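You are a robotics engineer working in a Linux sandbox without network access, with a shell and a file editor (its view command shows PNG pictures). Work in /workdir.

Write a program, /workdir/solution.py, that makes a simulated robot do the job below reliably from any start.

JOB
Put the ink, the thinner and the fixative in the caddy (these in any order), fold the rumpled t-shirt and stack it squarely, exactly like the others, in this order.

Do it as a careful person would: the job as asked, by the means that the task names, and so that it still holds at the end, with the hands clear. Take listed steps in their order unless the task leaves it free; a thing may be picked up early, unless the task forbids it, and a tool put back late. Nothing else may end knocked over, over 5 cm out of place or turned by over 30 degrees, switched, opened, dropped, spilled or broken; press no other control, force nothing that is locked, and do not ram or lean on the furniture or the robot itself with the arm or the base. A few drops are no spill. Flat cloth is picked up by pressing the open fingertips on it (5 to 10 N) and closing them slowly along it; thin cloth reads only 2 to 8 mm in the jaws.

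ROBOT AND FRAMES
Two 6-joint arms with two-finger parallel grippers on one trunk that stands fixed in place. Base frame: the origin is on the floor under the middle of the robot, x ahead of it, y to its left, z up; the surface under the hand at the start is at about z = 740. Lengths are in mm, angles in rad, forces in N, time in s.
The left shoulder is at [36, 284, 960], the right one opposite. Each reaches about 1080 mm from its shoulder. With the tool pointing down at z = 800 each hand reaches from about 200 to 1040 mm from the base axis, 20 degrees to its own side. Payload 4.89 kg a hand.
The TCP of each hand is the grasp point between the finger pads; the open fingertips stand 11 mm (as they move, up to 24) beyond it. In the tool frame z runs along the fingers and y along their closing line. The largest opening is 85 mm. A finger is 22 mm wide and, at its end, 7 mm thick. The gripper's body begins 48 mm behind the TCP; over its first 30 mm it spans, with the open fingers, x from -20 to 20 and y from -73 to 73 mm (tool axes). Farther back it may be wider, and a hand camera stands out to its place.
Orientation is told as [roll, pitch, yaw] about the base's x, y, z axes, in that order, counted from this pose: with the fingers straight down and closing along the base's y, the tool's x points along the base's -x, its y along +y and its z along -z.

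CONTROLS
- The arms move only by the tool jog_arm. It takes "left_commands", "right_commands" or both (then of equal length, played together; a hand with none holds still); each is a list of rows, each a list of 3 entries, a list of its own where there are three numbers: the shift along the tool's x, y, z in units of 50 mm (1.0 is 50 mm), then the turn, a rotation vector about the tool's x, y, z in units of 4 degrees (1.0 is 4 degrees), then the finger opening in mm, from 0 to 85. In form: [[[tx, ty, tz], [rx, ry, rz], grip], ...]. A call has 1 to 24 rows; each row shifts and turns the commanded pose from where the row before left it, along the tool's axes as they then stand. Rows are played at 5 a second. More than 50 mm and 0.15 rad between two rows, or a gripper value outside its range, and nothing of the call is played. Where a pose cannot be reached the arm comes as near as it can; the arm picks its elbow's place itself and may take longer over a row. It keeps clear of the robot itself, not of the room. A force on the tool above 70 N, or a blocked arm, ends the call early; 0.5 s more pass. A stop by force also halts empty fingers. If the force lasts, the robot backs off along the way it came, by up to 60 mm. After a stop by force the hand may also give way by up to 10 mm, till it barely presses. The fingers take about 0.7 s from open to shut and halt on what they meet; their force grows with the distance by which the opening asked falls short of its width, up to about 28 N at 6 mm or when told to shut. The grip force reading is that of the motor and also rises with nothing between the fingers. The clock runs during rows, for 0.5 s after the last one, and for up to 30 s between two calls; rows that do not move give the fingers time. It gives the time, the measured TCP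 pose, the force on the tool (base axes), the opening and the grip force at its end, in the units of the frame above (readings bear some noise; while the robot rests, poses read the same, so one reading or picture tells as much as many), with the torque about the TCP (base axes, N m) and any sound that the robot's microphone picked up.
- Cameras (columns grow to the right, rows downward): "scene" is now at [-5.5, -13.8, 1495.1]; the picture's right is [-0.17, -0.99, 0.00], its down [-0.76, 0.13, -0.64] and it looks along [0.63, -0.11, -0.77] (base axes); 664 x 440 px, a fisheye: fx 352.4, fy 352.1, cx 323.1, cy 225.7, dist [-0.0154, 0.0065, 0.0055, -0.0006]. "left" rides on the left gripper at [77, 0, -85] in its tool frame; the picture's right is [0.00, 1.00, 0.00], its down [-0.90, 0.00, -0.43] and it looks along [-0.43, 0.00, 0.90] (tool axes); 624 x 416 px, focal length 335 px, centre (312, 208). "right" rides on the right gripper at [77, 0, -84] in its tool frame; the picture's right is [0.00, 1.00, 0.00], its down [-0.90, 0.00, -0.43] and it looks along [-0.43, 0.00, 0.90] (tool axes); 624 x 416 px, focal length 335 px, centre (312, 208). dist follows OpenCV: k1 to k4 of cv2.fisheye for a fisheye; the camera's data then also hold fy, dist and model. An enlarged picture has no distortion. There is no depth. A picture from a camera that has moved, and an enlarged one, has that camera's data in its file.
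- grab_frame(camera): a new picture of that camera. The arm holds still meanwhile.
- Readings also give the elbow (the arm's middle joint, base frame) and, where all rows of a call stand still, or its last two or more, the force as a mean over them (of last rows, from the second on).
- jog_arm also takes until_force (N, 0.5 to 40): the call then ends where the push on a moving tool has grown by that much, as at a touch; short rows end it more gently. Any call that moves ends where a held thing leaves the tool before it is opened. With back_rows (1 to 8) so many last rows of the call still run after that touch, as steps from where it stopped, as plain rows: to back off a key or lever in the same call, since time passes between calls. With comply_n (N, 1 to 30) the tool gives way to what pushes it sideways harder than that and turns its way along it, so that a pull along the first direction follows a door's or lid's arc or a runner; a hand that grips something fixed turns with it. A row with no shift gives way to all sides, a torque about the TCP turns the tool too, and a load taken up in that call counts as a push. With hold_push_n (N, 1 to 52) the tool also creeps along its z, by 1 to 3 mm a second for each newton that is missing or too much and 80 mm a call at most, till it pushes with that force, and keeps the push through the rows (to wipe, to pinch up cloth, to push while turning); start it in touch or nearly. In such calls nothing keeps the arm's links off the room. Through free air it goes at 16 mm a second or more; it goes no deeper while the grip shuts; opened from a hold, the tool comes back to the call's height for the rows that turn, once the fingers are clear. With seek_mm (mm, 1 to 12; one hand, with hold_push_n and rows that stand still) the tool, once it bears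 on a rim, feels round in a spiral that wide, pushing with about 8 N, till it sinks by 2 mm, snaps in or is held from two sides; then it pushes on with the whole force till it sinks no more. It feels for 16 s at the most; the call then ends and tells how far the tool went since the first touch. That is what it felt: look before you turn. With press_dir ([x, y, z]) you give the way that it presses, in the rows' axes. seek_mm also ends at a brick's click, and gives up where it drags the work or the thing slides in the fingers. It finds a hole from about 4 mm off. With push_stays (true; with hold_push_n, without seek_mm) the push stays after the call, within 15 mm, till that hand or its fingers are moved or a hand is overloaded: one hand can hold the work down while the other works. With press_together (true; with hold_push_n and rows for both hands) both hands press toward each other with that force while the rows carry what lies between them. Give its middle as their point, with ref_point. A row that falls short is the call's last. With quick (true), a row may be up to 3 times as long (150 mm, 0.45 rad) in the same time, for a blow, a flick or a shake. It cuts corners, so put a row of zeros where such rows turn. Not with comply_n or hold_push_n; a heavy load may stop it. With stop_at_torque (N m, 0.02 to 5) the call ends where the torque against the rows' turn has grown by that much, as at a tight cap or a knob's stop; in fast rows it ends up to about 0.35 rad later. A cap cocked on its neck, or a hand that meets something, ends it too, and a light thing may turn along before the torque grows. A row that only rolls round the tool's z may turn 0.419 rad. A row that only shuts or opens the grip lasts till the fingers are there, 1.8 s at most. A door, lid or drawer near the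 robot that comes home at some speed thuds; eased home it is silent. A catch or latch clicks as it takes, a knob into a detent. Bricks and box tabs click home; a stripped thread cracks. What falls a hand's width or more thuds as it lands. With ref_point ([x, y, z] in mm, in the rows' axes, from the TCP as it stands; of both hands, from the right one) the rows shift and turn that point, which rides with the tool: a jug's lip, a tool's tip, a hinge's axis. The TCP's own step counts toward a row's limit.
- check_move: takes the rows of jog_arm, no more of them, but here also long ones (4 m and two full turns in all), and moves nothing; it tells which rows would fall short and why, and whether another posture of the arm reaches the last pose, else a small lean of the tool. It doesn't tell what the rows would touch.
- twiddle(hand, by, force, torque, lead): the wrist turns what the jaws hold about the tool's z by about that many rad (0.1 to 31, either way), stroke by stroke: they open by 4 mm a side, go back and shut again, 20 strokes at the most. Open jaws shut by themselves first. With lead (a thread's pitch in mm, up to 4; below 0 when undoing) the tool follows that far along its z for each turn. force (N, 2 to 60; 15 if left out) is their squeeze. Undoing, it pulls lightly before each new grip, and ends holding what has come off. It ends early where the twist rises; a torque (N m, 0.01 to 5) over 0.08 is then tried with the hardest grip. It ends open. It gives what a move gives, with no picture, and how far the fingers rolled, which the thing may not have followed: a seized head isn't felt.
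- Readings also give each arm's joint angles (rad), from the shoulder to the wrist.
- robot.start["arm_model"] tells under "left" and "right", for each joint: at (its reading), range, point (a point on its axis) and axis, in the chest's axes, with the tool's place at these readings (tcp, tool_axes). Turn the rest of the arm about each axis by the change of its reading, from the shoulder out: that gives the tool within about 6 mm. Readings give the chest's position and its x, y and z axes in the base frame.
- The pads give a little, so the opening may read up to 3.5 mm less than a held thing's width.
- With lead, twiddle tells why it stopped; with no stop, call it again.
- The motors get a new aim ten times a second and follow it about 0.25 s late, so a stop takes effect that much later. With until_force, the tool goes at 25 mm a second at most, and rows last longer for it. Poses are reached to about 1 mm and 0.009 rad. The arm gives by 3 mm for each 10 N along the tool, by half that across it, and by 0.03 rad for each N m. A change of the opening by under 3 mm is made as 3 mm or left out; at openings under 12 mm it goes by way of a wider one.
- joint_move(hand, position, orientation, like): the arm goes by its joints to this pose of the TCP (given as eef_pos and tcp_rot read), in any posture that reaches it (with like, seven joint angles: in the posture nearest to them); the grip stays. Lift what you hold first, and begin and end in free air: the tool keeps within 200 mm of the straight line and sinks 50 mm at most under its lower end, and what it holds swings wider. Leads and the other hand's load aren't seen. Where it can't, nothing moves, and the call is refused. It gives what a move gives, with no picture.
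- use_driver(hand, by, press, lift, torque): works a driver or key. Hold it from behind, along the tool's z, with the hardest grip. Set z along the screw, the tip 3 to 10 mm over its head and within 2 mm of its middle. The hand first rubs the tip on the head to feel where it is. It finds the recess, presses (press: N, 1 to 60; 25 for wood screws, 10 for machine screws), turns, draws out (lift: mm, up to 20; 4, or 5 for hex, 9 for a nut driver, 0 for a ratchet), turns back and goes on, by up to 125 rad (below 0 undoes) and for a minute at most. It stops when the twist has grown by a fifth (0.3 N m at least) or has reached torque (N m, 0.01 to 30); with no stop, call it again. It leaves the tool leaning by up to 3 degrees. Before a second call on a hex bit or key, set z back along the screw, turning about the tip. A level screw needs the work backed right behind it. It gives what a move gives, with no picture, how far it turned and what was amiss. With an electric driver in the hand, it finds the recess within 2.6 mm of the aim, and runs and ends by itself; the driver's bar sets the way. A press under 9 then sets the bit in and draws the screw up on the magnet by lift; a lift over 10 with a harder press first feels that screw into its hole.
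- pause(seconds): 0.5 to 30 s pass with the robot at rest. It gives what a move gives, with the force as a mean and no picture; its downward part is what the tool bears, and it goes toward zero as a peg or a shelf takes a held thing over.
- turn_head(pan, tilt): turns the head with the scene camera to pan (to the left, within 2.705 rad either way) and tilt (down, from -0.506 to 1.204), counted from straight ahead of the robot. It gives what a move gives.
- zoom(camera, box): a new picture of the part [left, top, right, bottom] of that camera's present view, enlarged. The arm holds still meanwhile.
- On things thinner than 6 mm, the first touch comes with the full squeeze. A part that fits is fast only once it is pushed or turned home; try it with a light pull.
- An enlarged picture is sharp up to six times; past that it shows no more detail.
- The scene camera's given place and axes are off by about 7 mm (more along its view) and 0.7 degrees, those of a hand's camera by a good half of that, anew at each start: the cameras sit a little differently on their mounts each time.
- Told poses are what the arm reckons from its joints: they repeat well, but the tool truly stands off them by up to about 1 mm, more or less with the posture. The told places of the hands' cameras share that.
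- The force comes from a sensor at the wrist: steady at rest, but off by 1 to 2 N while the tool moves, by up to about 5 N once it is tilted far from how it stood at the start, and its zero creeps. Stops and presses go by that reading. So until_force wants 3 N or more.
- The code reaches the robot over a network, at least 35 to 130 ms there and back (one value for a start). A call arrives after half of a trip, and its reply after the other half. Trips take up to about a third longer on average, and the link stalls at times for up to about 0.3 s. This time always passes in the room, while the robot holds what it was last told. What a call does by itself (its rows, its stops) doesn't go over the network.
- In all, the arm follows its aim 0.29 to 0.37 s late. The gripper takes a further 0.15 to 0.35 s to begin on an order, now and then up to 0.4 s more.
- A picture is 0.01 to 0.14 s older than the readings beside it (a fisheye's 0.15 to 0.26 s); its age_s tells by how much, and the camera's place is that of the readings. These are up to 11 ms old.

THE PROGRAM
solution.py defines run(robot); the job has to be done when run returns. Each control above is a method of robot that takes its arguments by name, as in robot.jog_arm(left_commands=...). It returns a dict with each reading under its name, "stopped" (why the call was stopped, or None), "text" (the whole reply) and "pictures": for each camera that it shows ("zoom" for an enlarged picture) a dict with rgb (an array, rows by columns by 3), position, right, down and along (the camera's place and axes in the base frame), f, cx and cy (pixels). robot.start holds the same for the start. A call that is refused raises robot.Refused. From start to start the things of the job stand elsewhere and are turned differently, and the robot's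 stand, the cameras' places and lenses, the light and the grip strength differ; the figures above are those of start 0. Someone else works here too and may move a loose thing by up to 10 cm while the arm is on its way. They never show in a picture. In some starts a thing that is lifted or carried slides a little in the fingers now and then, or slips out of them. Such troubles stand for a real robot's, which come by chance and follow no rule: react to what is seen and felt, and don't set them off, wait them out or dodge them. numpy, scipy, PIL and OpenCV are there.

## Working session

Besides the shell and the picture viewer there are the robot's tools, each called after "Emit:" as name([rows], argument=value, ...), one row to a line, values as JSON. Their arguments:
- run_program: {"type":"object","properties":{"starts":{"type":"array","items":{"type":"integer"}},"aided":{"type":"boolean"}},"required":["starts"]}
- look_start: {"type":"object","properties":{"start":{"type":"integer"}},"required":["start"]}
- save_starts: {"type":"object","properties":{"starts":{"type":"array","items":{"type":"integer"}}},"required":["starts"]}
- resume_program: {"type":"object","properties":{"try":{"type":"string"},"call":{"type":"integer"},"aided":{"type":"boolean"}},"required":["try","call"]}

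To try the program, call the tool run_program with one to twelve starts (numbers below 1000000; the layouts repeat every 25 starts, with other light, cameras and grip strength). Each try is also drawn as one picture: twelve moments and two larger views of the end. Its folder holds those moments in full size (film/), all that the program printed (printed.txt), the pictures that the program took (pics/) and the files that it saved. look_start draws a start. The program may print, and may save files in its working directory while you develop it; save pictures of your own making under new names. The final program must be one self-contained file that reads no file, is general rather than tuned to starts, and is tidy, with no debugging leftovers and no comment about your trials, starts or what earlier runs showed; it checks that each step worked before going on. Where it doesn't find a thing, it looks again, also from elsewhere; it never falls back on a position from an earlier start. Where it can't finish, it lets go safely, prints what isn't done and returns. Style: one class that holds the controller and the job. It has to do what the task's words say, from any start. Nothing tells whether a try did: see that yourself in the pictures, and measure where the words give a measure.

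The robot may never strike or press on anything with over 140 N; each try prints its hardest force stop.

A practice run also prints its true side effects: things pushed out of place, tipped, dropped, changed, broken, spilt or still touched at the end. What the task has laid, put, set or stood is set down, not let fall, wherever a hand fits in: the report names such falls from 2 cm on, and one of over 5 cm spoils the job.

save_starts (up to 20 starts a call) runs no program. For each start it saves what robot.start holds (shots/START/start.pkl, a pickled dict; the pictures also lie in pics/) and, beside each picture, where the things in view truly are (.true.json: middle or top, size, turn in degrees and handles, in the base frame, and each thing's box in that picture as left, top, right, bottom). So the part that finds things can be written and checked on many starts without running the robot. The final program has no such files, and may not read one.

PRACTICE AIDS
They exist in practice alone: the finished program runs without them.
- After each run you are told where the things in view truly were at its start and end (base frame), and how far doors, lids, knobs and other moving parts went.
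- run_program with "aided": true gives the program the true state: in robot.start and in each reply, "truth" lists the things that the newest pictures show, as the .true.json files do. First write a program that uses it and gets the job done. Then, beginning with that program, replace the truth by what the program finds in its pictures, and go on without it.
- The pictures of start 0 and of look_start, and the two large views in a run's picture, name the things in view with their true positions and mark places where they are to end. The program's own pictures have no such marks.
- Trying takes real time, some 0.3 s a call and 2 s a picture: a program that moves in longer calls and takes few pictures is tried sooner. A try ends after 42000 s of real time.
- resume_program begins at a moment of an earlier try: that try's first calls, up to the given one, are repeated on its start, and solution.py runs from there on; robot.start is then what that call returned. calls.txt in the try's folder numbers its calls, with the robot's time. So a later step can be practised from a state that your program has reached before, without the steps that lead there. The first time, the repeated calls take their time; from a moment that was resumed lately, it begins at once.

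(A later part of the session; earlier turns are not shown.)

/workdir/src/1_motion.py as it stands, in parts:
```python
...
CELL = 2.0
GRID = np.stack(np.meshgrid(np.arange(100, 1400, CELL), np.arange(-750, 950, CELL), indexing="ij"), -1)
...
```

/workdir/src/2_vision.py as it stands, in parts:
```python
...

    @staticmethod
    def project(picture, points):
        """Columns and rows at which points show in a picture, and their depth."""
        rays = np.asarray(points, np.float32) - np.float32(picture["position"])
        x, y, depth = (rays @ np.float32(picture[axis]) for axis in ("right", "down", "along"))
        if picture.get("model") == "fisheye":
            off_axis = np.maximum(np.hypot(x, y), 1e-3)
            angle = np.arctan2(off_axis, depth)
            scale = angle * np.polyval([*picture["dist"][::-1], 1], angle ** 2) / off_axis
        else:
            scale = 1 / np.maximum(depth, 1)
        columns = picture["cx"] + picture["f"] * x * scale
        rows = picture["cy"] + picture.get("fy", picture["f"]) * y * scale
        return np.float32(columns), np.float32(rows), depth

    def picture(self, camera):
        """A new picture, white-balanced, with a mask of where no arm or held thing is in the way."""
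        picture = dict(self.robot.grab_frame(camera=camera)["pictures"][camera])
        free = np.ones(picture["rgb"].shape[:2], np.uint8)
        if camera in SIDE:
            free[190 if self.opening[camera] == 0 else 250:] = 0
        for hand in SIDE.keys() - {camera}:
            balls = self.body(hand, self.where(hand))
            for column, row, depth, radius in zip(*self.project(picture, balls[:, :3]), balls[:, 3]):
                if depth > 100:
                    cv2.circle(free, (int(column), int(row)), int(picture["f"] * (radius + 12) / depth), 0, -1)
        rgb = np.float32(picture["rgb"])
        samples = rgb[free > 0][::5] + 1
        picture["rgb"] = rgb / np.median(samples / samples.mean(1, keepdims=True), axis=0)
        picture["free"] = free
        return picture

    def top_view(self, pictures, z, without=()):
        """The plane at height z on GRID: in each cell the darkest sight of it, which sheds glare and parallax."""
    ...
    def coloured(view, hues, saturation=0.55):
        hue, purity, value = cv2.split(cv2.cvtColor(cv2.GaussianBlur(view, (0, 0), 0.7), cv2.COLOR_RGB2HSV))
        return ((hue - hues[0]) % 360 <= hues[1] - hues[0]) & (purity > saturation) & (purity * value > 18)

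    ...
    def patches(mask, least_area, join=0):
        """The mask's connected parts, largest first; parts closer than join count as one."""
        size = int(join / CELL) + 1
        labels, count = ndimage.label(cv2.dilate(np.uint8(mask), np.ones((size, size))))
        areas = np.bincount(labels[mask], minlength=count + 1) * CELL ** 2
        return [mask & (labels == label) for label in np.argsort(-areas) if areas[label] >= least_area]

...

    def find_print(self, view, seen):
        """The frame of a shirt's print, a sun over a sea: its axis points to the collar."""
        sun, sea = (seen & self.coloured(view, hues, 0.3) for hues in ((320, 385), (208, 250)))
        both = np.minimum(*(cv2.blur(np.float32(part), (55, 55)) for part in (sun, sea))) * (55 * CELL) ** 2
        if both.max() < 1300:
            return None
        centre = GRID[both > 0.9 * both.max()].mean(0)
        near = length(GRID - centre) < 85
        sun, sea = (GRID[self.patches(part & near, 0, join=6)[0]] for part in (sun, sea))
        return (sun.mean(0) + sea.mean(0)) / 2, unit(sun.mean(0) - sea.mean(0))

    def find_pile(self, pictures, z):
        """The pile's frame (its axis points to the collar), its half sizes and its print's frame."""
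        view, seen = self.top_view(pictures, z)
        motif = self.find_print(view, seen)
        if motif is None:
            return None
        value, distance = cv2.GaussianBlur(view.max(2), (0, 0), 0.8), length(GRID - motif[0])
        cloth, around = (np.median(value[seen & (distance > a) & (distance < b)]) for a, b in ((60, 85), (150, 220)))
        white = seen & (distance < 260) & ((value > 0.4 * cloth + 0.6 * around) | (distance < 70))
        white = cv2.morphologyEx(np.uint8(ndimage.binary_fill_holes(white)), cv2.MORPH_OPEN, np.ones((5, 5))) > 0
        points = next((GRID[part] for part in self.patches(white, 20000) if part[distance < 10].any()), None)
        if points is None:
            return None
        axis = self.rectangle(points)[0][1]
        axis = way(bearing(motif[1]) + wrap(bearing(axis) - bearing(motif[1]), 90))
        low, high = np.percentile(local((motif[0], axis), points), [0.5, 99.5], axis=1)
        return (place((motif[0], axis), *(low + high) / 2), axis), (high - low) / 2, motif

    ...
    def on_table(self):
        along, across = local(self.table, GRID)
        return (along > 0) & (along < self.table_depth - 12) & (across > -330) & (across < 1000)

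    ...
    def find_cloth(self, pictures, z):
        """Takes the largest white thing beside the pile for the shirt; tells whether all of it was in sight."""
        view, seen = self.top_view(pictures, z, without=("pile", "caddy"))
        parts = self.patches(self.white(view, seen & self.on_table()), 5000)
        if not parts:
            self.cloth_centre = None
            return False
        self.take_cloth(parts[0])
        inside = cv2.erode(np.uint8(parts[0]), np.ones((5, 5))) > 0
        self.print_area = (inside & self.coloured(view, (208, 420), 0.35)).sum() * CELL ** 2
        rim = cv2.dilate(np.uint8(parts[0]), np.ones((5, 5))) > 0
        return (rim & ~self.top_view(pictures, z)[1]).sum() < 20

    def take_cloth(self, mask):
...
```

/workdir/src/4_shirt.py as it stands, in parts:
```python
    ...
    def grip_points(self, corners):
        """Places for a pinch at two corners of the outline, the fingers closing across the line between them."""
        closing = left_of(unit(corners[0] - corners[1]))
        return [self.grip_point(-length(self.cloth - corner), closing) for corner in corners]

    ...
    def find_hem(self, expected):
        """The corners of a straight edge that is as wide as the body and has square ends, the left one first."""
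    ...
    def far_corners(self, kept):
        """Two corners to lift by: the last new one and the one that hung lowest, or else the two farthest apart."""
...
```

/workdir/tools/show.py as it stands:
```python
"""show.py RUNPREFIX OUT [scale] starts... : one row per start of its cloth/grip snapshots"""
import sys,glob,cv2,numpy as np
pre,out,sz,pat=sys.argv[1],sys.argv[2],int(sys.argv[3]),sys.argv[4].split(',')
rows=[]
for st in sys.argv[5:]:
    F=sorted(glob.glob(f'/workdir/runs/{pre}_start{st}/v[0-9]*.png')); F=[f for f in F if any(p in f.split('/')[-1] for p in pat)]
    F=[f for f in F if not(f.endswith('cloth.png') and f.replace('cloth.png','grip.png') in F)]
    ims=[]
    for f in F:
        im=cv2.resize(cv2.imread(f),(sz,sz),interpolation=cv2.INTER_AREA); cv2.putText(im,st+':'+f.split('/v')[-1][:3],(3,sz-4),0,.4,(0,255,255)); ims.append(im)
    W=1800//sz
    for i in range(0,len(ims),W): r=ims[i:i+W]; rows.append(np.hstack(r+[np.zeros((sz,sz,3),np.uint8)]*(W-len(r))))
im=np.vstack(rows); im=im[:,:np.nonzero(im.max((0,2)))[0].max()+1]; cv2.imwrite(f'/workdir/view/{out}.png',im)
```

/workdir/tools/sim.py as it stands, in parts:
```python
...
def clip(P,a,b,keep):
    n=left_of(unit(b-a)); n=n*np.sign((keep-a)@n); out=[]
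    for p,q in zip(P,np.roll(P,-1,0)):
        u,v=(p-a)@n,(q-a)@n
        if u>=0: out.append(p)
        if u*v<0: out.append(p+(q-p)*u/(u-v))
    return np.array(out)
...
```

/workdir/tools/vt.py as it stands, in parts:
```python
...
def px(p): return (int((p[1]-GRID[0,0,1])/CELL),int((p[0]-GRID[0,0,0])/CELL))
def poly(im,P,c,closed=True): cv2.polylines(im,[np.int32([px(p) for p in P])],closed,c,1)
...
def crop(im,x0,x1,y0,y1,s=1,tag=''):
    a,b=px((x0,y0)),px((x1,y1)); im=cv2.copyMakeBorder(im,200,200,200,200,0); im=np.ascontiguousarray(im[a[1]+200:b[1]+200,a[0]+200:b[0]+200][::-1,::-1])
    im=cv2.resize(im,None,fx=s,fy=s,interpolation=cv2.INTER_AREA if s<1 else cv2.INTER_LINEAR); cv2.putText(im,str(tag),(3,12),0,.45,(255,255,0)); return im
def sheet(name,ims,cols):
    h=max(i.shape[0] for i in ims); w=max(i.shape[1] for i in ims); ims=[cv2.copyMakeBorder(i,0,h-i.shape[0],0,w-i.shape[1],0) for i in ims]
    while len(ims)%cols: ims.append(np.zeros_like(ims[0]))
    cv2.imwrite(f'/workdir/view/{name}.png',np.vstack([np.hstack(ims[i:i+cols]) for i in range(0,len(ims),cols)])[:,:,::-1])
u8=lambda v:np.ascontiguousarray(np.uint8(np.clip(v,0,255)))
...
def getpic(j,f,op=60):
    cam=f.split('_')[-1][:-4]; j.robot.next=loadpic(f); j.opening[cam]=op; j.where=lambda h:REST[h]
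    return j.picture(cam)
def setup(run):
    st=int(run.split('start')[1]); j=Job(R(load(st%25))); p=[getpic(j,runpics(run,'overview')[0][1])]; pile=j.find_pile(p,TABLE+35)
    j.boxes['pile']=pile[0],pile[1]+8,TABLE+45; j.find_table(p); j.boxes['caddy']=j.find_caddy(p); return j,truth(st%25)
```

View /workdir/view/a.png

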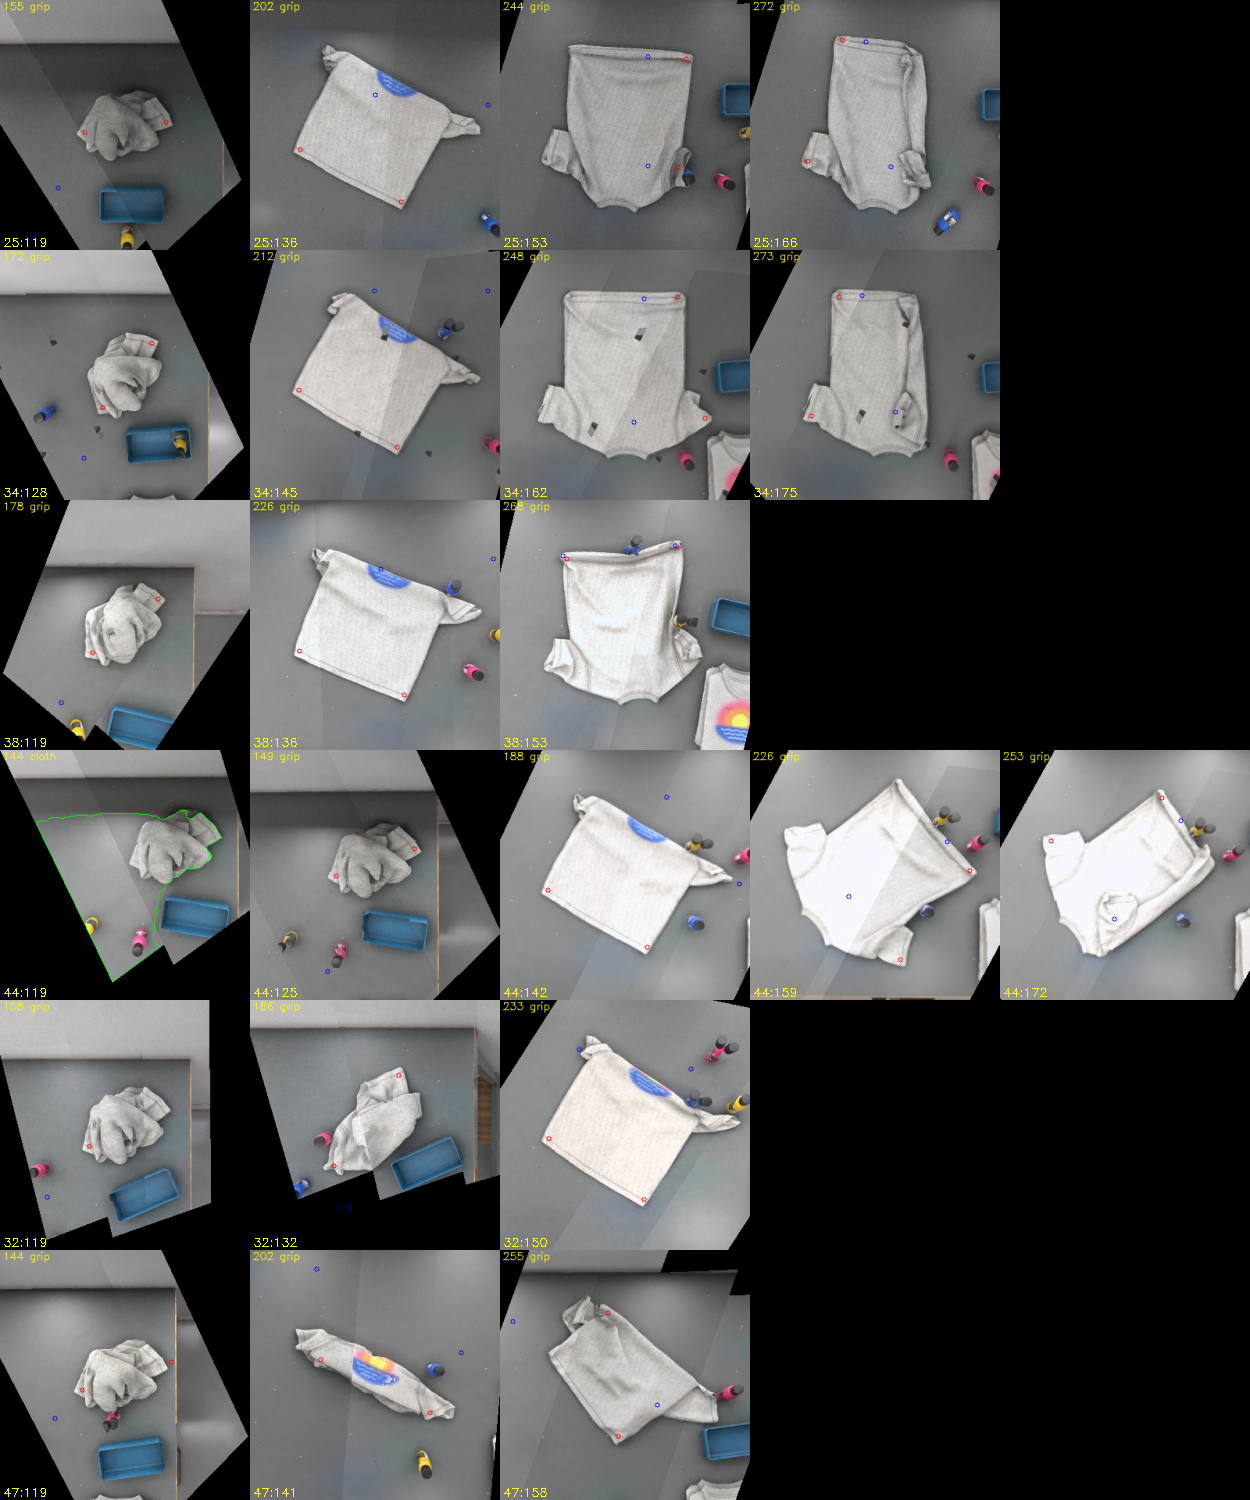

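```bash
cd /workdir; sed -n '/flatten/,$p' runs/009_start34/log.txt | grep -v "survey/\|PIC [0-9]* [a-z]* $" | cut -c1-215 | sed 's/  */ /g'; grep "own_corners" runs/009_start34/log.txt | tail -5 | cut -c1-250;  python3 tools/show.py 009 a 225 cloth,grip 26 27 28 30 31 41
```

```text
122 t=164.6 r=720 flatten/look_at_shirt/find_things/overview/travel n9 | l [ 430 560 1081 0 0 -60] F[0.5 0.1 1.1] w85.2 g0 | r [ 432 -450 1081 0 0 60] F[ 0.2 0.2 -0.2] w60.5 g0 
 cloth True [838.4 -66.2] ('area', 37404, 'rect', array([278.4, 183.8]), 'print', np.float64(0.0))
 cloth True [783.3 -78.3] ('area', 27748, 'rect', array([234. , 161.4]), 'print', np.float64(0.0))
 fold_place (([368., 154.]), ([1., 0.]))
 find_hem None
 sleeves_place (([676., 210.]), ([ 0.9, -0.5]))
 plan {'left': array([699.3, -23.3]), 'right': array([ 863. , -148.3])} -> {'left': array([782.2, 394. , 747. ]), 'right': array([569.8, 26. , 747. ])}
 room 27 {'left': array([699., -23., 740., 0., 0., 3., 0.]), 'right': array([ 863., -148., 740., 0., 0., 143., 0.])}
129 t=180.2 r=787 flatten/spread/grasp/travel n16 | l [700 -23 869 0 0 2] F[0.2 0.1 0.5] w35.5 g0 | r [ 861 -148 870 0 0 142] F[ 0.2 -0.1 -0.5] w36.5 g0 gap49 
130 t=182.0 r=836 flatten/spread/grasp/pinch n4 | l [700 -24 744 0 0 3] F[ 0. -0.5 9. ] w36.0 g1 | r [ 863 -148 742 0 0 143] F[-0.7 0.3 4.2] w36.8 g1 gap50 
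131 t=183.6 r=967 flatten/spread/grasp/pinch n1 | l [700 -24 745 0 0 3] F[-0.3 -1.7 9.2] w4.0 g41 | r [ 864 -148 744 0 0 143] F[0.6 0.7 6.2] w2.8 g41 gap50 
132 t=184.6 r=1063 flatten/spread/grasp/pinch n1 | l [699 -23 752 0 0 3] F[1.3 0.2 0.5] w3.5 g41 | r [ 863 -148 751 0 0 143] F[-0.1 0.3 0. ] w2.8 g40 gap50 
133 t=187.9 r=1271 flatten/spread/carry n12 | l [ 561 120 1230 0 0 -10] F[0.4 0.2 0.4] w3.5 g41 | r [ 689 -39 1230 4 1 130] F[ 0.6 -0.2 -0.7] w2.8 g40 
134 t=193.5 r=1662 flatten/spread/pull_taut n4 | l [ 489 204 1230 0 0 -10] F[ 0.6 -1.3 0.5] w3.5 g41 | r [ 762 -124 1230 9 3 130] F[-0.5 0.6 -1.1] w2.8 g41 STOP stopped in row 3 (left hand): the f
 pull_taut 404.5128639741349
135 t=193.5 flatten/spread PIC 54 scene {'own_corners': [[516, 161, 957], [704, -62, 967], [761, -123, 1235], [492, 204, 1225]], 'neck': [624, 61, 1132], 'top_z': 1249, 'lies_open': 0.15}
136 t=199.3 r=2091 flatten/spread/carry_on/carry n24 | l [578 500 948 0 0 -80] F[-0.1 -0.7 0.9] w3.5 g41 | r [376 150 948 0 0 60] F[ 0.2 0.3 -0.5] w2.8 g40 
137 t=201.7 r=2237 flatten/spread/carry_on/carry n8 | l [777 383 748 0 0 -80] F[-0.6 0.4 4.4] w3.5 g41 | r [576 34 747 0 0 60] F[-0.3 0.7 -0.1] w2.8 g41 
138 t=203.3 r=2330 flatten/spread/let_go n1 | l [777 383 747 0 0 -80] F[ 0.4 -0.3 1.8] w32.5 g0 | r [576 34 747 0 0 60] F[-0.2 0.4 -0.4] w32.0 g0 
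139 t=204.7 r=2379 flatten/spread/let_go n3 | l [777 383 870 0 0 -80] F[0.3 0. 0.8] w32.5 g0 | r [576 34 870 0 0 60] F[ 0.2 -0.1 -0.7] w32.0 g0 
 cloth True [584. 299.1] ('area', 97272, 'rect', array([428.5, 298. ]), 'print', np.float64(2304.0))
 fold_place (([368., 154.]), ([1., 0.]))
 find_hem [([382., 238.]), ([534., 506.])]
 centred (([701.3, 182.4]), ([-0.8, 0.6]))
 flat_frame None
 sleeves_place (([676., 210.]), ([ 0.9, -0.5]))
 plan {'left': array([542. , 492.7]), 'right': array([396.7, 240.3])} -> {'left': array([796., 299., 747.]), 'right': array([796., 9., 747.])}
 room 65 {'left': array([ 542., 493., 740., 0., 0., -120., 0.]), 'right': array([397., 240., 740., 0., 0., 60., 0.])}
146 t=220.5 r=2455 flatten/spread/grasp/travel n17 | l [ 542 493 870 0 0 -120] F[-0.1 -1.2 0.1] w36.5 g0 | r [398 241 871 0 0 60] F[ 0.2 -0.2 -0.1] w36.0 g0 
147 t=222.1 r=2481 flatten/spread/grasp/pinch n4 | l [ 543 494 741 0 0 -120] F[-0.7 -0.1 4.4] w36.5 g0 | r [397 241 741 0 0 60] F[ 0.2 -0.1 2.2] w36.0 g0 
148 t=223.7 r=2543 flatten/spread/grasp/pinch n1 | l [ 543 493 742 0 0 -120] F[ 2.1 -0.4 5.8] w2.8 g41 | r [398 241 742 0 0 60] F[ 1.3 -0.5 4.3] w3.2 g41 
149 t=225.7 r=2617 flatten/spread/grasp/pinch n1 | l [ 542 493 752 0 0 -120] F[ 0. -0.9 0.3] w2.8 g41 | r [396 240 752 0 0 60] F[ 0.4 0.3 -0.5] w3.2 g41 
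150 t=228.9 r=2740 flatten/spread/carry n12 | l [ 621 310 1230 0 0 -120] F[ 0.5 -0.1 0.3] w2.8 g41 | r [ 477 56 1229 0 0 60] F[ 0.1 0.2 -0.6] w3.2 g41 
151 t=230.6 r=2801 flatten/spread/pull_taut n3 | l [ 629 323 1230 0 0 -120] F[-1.2 -2.8 0.9] w2.8 g41 | r [ 469 42 1230 0 0 60] F[ 1.4 2. -0.2] w3.2 g42 STOP stopped in row 1 (right hand): the 
 pull_taut 301.02968826692404
152 t=230.6 flatten/spread PIC 58 scene {'own_corners': [[630, 327, 1229], [462, 33, 1240], [426, 30, 920], [620, 342, 910]], 'neck': [528, 181, 835], 'top_z': 1250, 'lies_open': 0.12}
153 t=236.4 r=3039 flatten/spread/carry_on/carry n24 | l [721 304 792 0 0 -91] F[ 0.4 -0.9 0.6] w2.8 g41 | r [720 2 792 0 0 89] F[ 0. 0.6 -0.2] w3.2 g41 
154 t=237.9 r=3112 flatten/spread/carry_on/carry n3 | l [797 305 747 0 0 -91] F[-0.6 -0.4 1.5] w2.8 g41 | r [795 2 747 0 0 89] F[-0.6 0.5 1.5] w3.2 g41 
155 t=239.5 r=3204 flatten/spread/let_go n1 | l [797 305 747 0 0 -91] F[-0.3 -0.2 0.8] w31.5 g0 | r [795 2 747 0 0 89] F[-0.1 0.1 0.3] w32.5 g0 
156 t=240.9 r=3238 flatten/spread/let_go n3 | l [797 305 870 0 0 -91] F[-0.1 0.3 1.2] w31.5 g0 | r [796 3 870 0 0 89] F[-0.1 -0.1 -0.2] w32.0 g0 
 cloth True [616.9 152.2] ('area', 134684, 'rect', array([440.1, 425.5]), 'print', np.float64(0.0))
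 fold_place (([368., 154.]), ([1., 0.]))
 find_hem [([828., 290.]), ([824., 6.])]
 centred (([400.4, 132.5]), ([1., 0.]))
 flat_frame (([400.4, 132.5]), ([1., 0.]))
 plan {'left': array([504. , -52.3]), 'right': array([815. , 17.3])} -> {'left': array([495.3, 129.6, 754. ]), 'right': array([810.9, 103.9, 754. ])}
 room 40 {'left': array([504., -52., 740., 0., 0., 3., 0.]), 'right': array([815., 17., 740., 0., 0., 3., 0.])}
163 t=254.6 r=3287 fold_sides/fold_side/grasp/travel n15 | l [503 -53 871 0 0 3] F[ 0.9 -0.7 0.3] w36.0 g0 | r [816 17 869 0 0 3] F[ 0.3 -0.3 -0.2] w36.0 g0 gap45 
164 t=256.2 r=3314 fold_sides/fold_side/grasp/pinch n4 | l [505 -54 742 0 0 3] F[-0.9 0.4 8.2] w36.0 g1 | r [815 17 741 0 0 3] F[-0.5 0. 3.4] w36.5 g0 
165 t=259.0 r=3472 fold_sides/fold_side/grasp/pinch n1 | l [505 -53 744 1 0 3] F[ 0. 1.7 10.8] w4.8 g40 | r [816 17 742 0 0 3] F[-0.4 0.1 3.6] w2.8 g41 
166 t=260.0 r=3525 fold_sides/fold_side/grasp/pinch n1 | l [504 -53 752 0 0 3] F[ 0.7 -0.2 1. ] w4.5 g41 | r [815 17 752 0 0 3] F[ 0. 0.1 -0.7] w2.8 g41 
167 t=262.8 r=3724 fold_sides/fold_side/carry n10 | l [496 129 755 0 0 -14] F[ 0.8 -0.3 1.2] w4.5 g40 | r [811 103 754 1 0 -14] F[ 0.3 -0.1 0.4] w2.8 g40 
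168 t=264.4 r=3806 fold_sides/fold_side/let_go n1 | l [496 129 755 0 0 -15] F[0.4 0.2 0.9] w32.5 g0 | r [811 103 755 1 0 -14] F[ 0.2 -0.5 0. ] w31.5 g0 
169 t=265.8 r=3839 fold_sides/fold_side/let_go n3 | l [496 129 870 0 0 -15] F[ 0.9 -0.8 -0.1] w32.5 g0 | r [808 102 869 4 2 -14] F[ 0.5 -0.1 -1. ] w31.5 g0 
 cloth True [617.7 190.1] ('area', 101580, 'rect', array([421.2, 314.3]), 'print', np.float64(0.0))
 plan {'left': array([511. , 352.7]), 'right': array([815.7, 281. ])} -> {'left': array([521.3, 136.7, 754. ]), 'right': array([818.4, 223. , 754. ])}
 room 36 {'left': array([511., 353., 740., 12., -3., 3., 0.]), 'right': array([816., 281., 740., -12., 3., 43., 0.])}
176 t=281.0 r=3884 fold_sides/fold_side/grasp/travel n18 | l [485 359 871 12 -3 2] F[ 1.1 -0.9 0.9] w36.5 g0 | r [770 221 868 18 24 43] F[ 0.6 -1.2 -1. ] w36.8 g0 
177 t=282.6 r=3899 fold_sides/fold_side/grasp/pinch n4 | l [512 353 743 12 -3 3] F[ 1.1 -0.8 3.2] w36.5 g0 | r [816 281 748 18 24 43] F[ 0.3 -1.2 1.3] w36.8 g0 
178 t=285.4 r=4028 fold_sides/fold_side/grasp/pinch n1 | l [512 353 745 12 -3 3] F[ 0.2 -0.6 6.1] w3.5 g41 | r [816 281 747 18 24 43] F[ 0.9 -0.9 0.7] w2.8 g41 
179 t=286.7 r=4125 fold_sides/fold_side/grasp/pinch n1 | l [512 353 755 12 -3 3] F[ 0.7 -0.6 0.7] w3.5 g41 | r [816 281 759 18 24 43] F[ 0.8 -1.4 -1.4] w2.8 g41 
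180 t=290.7 r=4369 fold_sides/fold_side/carry n11 | l [521 137 754 12 3 32] F[0.7 0.3 2.6] w3.2 g41 | r [818 223 754 14 13 72] F[ 0.7 -0.7 -0.3] w2.8 g41 
CUT
135 t=193.5 flatten/spread PIC 54 scene {'own_corners': [[516, 161, 957], [704, -62, 967], [761, -123, 1235], [492, 204, 1225]], 'neck': [624, 61, 1132], 'top_z': 1249, 'lies_open': 0.15}
141 t=208.3 flatten/look_at_shirt/survey/picture PIC 55 left {'own_corners': [[533, 503, 742], [376, 236, 752], [574, 37, 751], [772, 378, 745]], 'neck': [603, 278, 742], 'top_z': 771, 'lies_open': 0.67}
152 t=230.6 flatten/spread PIC 58 scene {'own_corners': [[630, 327, 1229], [462, 33, 1240], [426, 30, 920], [620, 342, 910]], 'neck': [528, 181, 835], 'top_z': 1250, 'lies_open': 0.12}
158 t=244.5 flatten/look_at_shirt/survey/picture PIC 59 left {'own_corners': [[811, 289, 764], [819, -1, 753], [505, -69, 753], [494, 357, 745]], 'neck': [405, 141, 742], 'top_z': 775, 'lies_open': 0.92}
171 t=269.9 fold_sides/fold_side/look_at_shirt/survey/picture PIC 62 left {'own_corners': [[818, 280, 763], [809, 83, 758], [496, 116, 759], [495, 357, 746]], 'neck': [407, 139, 742], 'top_z': 780, 'lies_open': 0.7}
```

View /workdir/view/a.png

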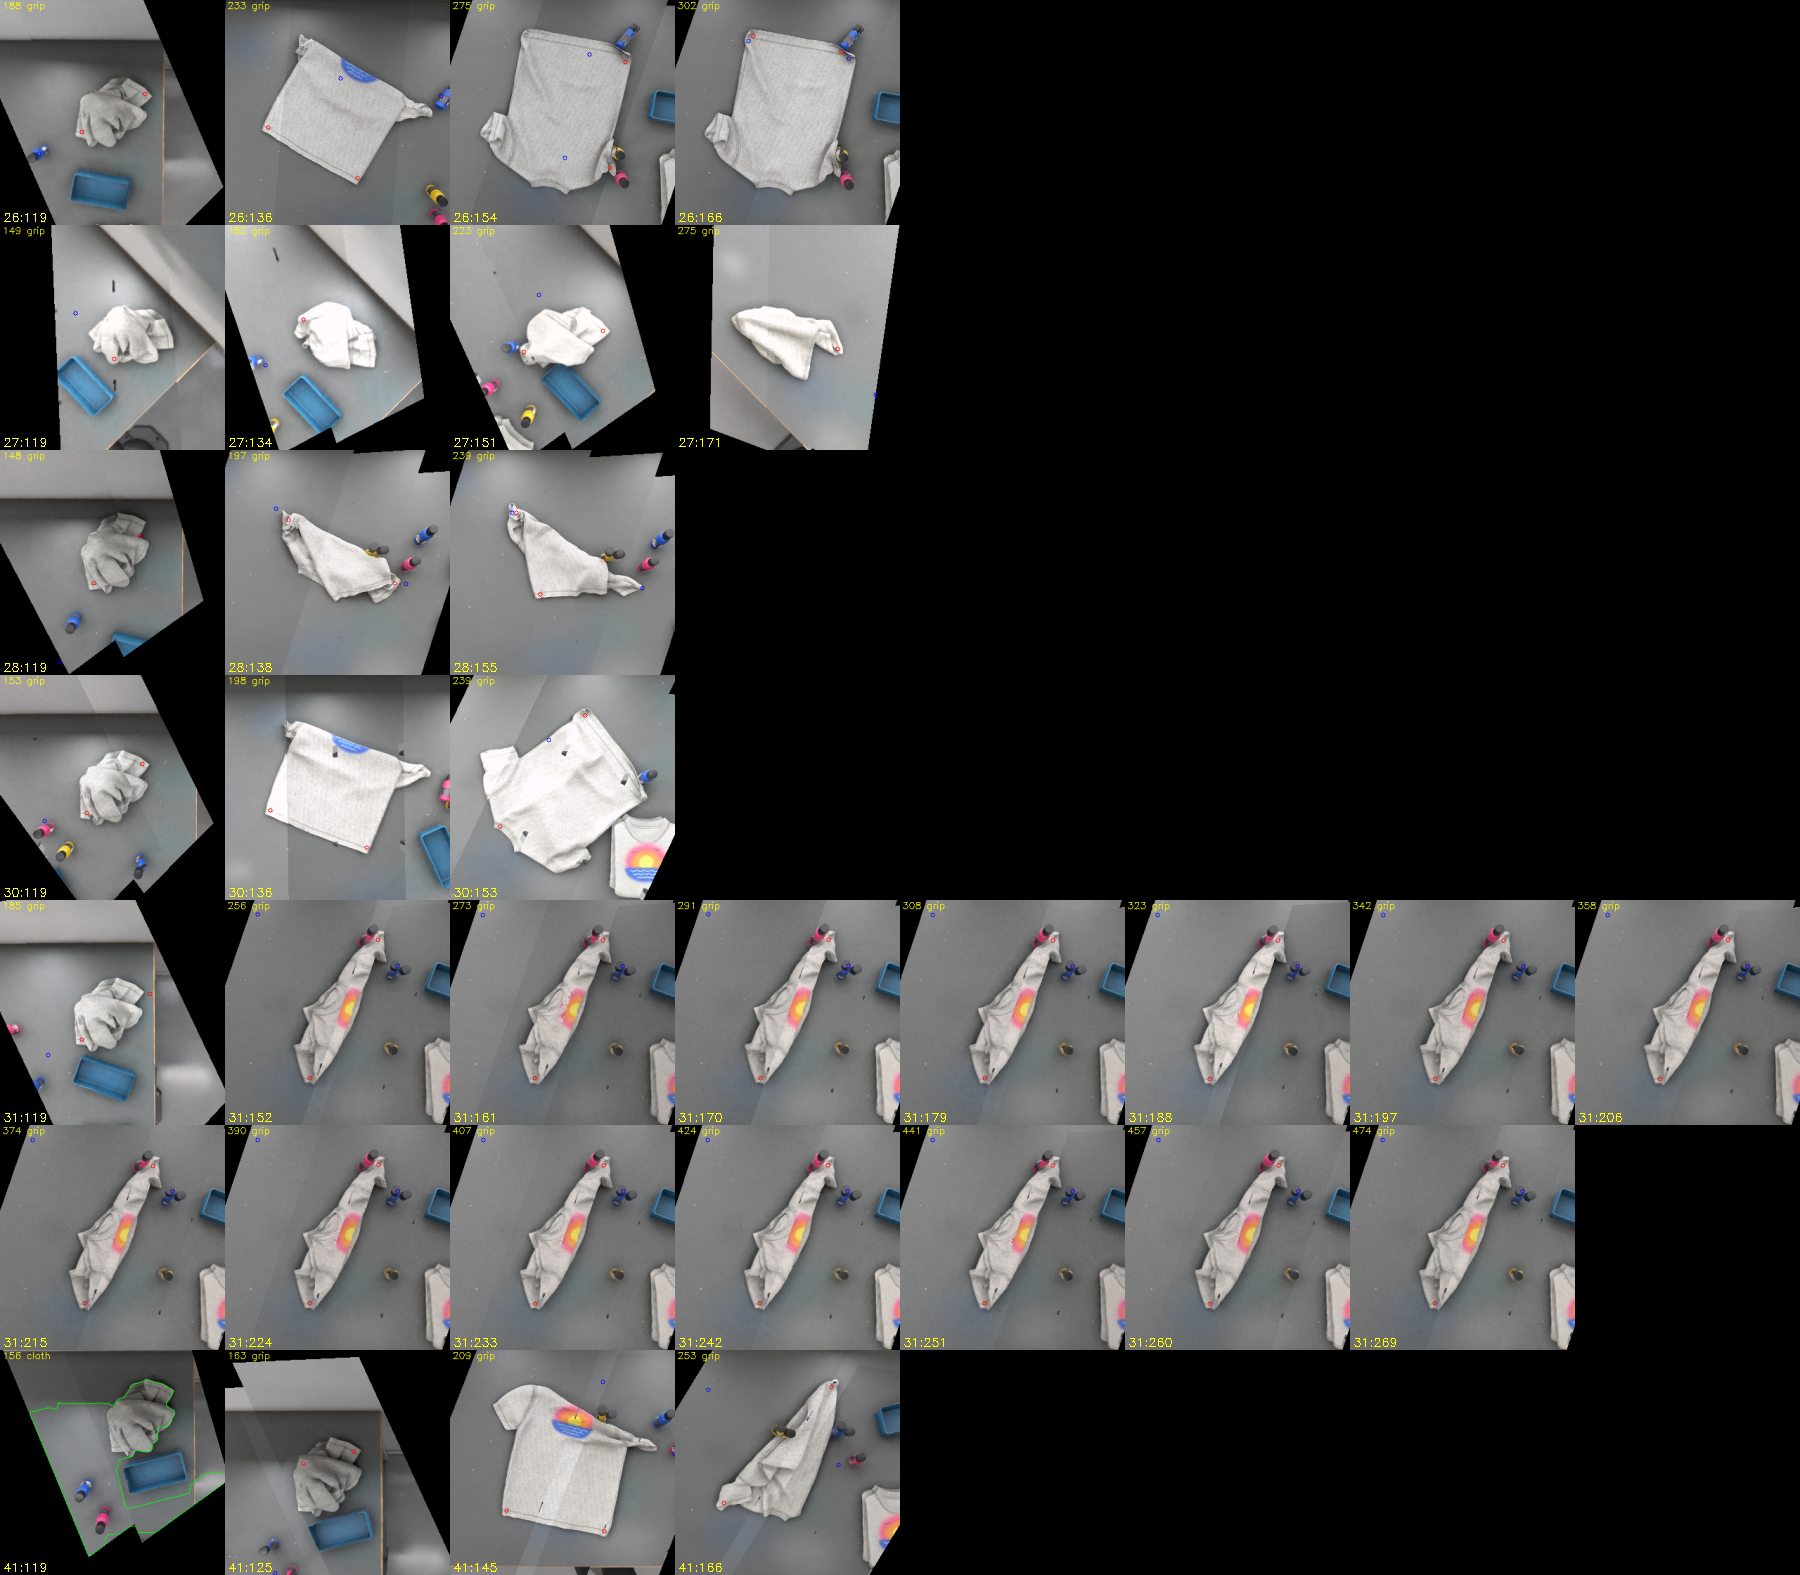

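```bash
cd /workdir
cat >> tools/vt.py <<'EOF'
def looks(run,what='cloth'):
    """[(call no, files)] of the hand-camera picture groups that find_cloth (or find_pile) got"""
    F=[f for f in sorted(glob.glob(f'/workdir/runs/{run}/pics/*.png')) if '/000_' not in f]; k=0; cur=[]; out=[]; n=0
    for l in open(f'/workdir/runs/{run}/log.txt'):
        if ' PIC ' in l:
            if 'survey' in l: cur.append(F[k]); n=int(l.split()[0])
            else: cur=[]
            k+=1
        elif l.startswith('   '):
            if l.startswith('   '+what+' ') and cur: out.append((n,cur))
            cur=[]
    return out
EOF
cat > /tmp/tc.py <<'EOF'
exec(open('/workdir/tools/vt.py').read())
ims=[]
for a in sys.argv[2:]:
    pre,st,*sel=a.split(':'); run=f'{pre}_start{st}'; j,T=setup(run)
    for i,(n,F) in enumerate(looks(run)):
        if sel and str(i) not in sel[0].split(','): continue
        P=[getpic(j,f) for f in F]; t0=time.time(); ok=j.find_cloth(P,746); dt=time.time()-t0; v=u8(j.top_view(P,746)[0])
        if j.cloth_centre is None: print(st,n,'none'); continue
        poly(v,j.outline,(0,255,0)); h=j.find_hem(None); pr=h or j.far_corners(None)
        try:
            for p in j.grip_points(pr): cv2.circle(v,px(p),3,(255,0,0) if h else (255,0,255),1)
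        except RuntimeError as e: print(e)
        c=j.cloth_centre; r=int(sys.argv[1]); ims.append(crop(v,c[0]-r,c[0]+r,c[1]-r,c[1]+r,300/r,f'{st}:{n} {ok} {dt:.1f}'))
sheet('m',ims,6)
EOF
python3 /tmp/tc.py 200 009:25:0 009:26:0 009:27:0,1,2 009:28:0 009:30:0 009:31:0 009:32:0,1 009:34:0 009:38:0 009:41:0,1 009:44:0,1 009:47:0
```

```text
(no output)
```

View /workdir/view/m.png

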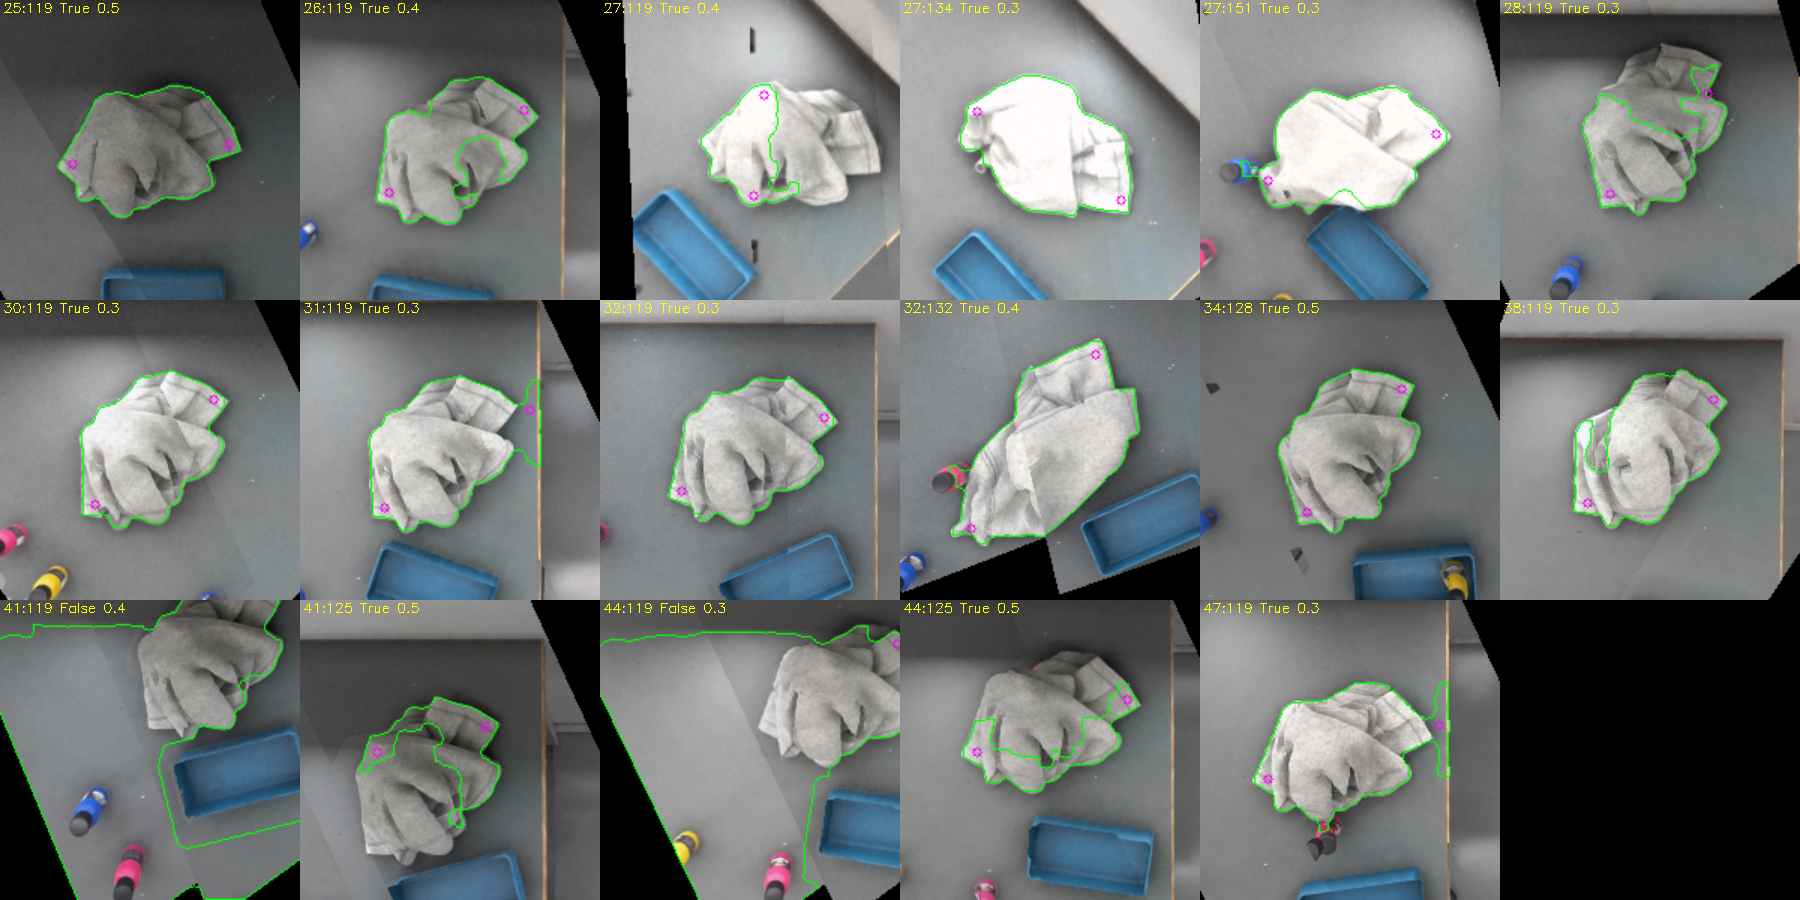

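```bash
cd /workdir; python3 - <<'EOF'
p='/workdir/src/2_vision.py'; s=open(p).read()
a=s.index("    @staticmethod\n    def white(view, seen):"); b=s.index("    def find_print")
s=s[:a]+'''    @staticmethod
    def morph(mask, operation, size):
        disc = cv2.getStructuringElement(cv2.MORPH_ELLIPSE, (int(size / CELL) | 1,) * 2)
        return cv2.morphologyEx(np.uint8(mask), operation, disc) > 0

    def white(self, view, seen):
        """Where white cloth shows in one picture: what is parted from the smooth table by an edge, and is lighter."""
        def filled(image, known):
            return image[tuple(ndimage.distance_transform_edt(~known, return_distances=False, return_indices=True))]

        value = np.log(cv2.GaussianBlur(filled(view.max(2), seen), (0, 0), 0.7) + 8)
        soft = cv2.GaussianBlur(value, (0, 0), 0.9)
        smooth = cv2.morphologyEx(soft, cv2.MORPH_GRADIENT, np.ones((5, 5))) < 0.09
        relief, bare = soft - cv2.GaussianBlur(soft, (0, 0), 8), np.zeros_like(seen)
        for part in self.patches(self.morph(seen & smooth, cv2.MORPH_OPEN, 10), 1200):
            rim = part & self.morph(seen & ~part, cv2.MORPH_DILATE, 10)
            if not rim.any() or relief[rim].mean() < 0.02:
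                bare |= part
        if not bare.any():
            return seen
        lift = value - cv2.GaussianBlur(filled(soft, bare), (0, 0), 6)
        seeds = np.int32(bare)
        seeds[~self.morph(bare, cv2.MORPH_DILATE, 18) & (lift > 0.1) & ~self.coloured(view, (0, 360), 0.2)] = 2
        grey = np.uint8(np.clip((value - 3) * 98, 0, 255))
        mask = self.morph(seen & (cv2.watershed(cv2.merge([grey] * 3), seeds) != 1), cv2.MORPH_OPEN, 12)
        return ndimage.binary_fill_holes(self.morph(mask, cv2.MORPH_CLOSE, 16))

'''+s[b:]
a=s.index("        view, seen = self.top_view(pictures, z, without=(\"pile\", \"caddy\"))"); b=s.index("        if not parts:")
s=s[:a]+'''        votes, sights = np.zeros((2,) + GRID.shape[:2], int)
        for picture in pictures:
            view, seen = self.top_view([picture], z, without=("pile", "caddy"))
            seen &= self.on_table()
            if seen.any():
                window = ndimage.find_objects(np.uint8(seen))[0]
                votes[window] += seen[window] & self.white(view[window], seen[window])
                sights += seen
        parts = self.patches(self.morph(ndimage.binary_fill_holes(2 * votes > sights), cv2.MORPH_OPEN, 8), 5000)
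'''+s[b:]
s=s.replace('''        inside = cv2.erode(np.uint8(parts[0]), np.ones((5, 5))) > 0
        self.print_area = (inside & self.coloured(view, (208, 420), 0.35)).sum() * CELL ** 2
        rim = cv2.dilate(np.uint8(parts[0]), np.ones((5, 5))) > 0
        return (rim & ~self.top_view(pictures, z)[1]).sum() < 20
''','''        view, seen = self.top_view(pictures, z)
        inside = self.morph(parts[0], cv2.MORPH_ERODE, 10)
        self.print_area = (inside & self.coloured(view, (208, 420), 0.35)).sum() * CELL ** 2
        return (self.morph(parts[0], cv2.MORPH_DILATE, 10) & ~seen).sum() < 20
''')
s=s.replace("free[190 if self.opening[camera] == 0 else 250:] = 0","free[185 if self.opening[camera] == 0 else 232:] = 0")
open(p,'w').write(s)
EOF
python3 /tmp/tc.py 200 009:25:0 009:26:0 009:27:0,1,2 009:28:0 009:30:0 009:31:0 009:32:0,1 009:34:0 009:38:0 009:41:0,1 009:44:0,1 009:47:0
```

```text
(no output)
```

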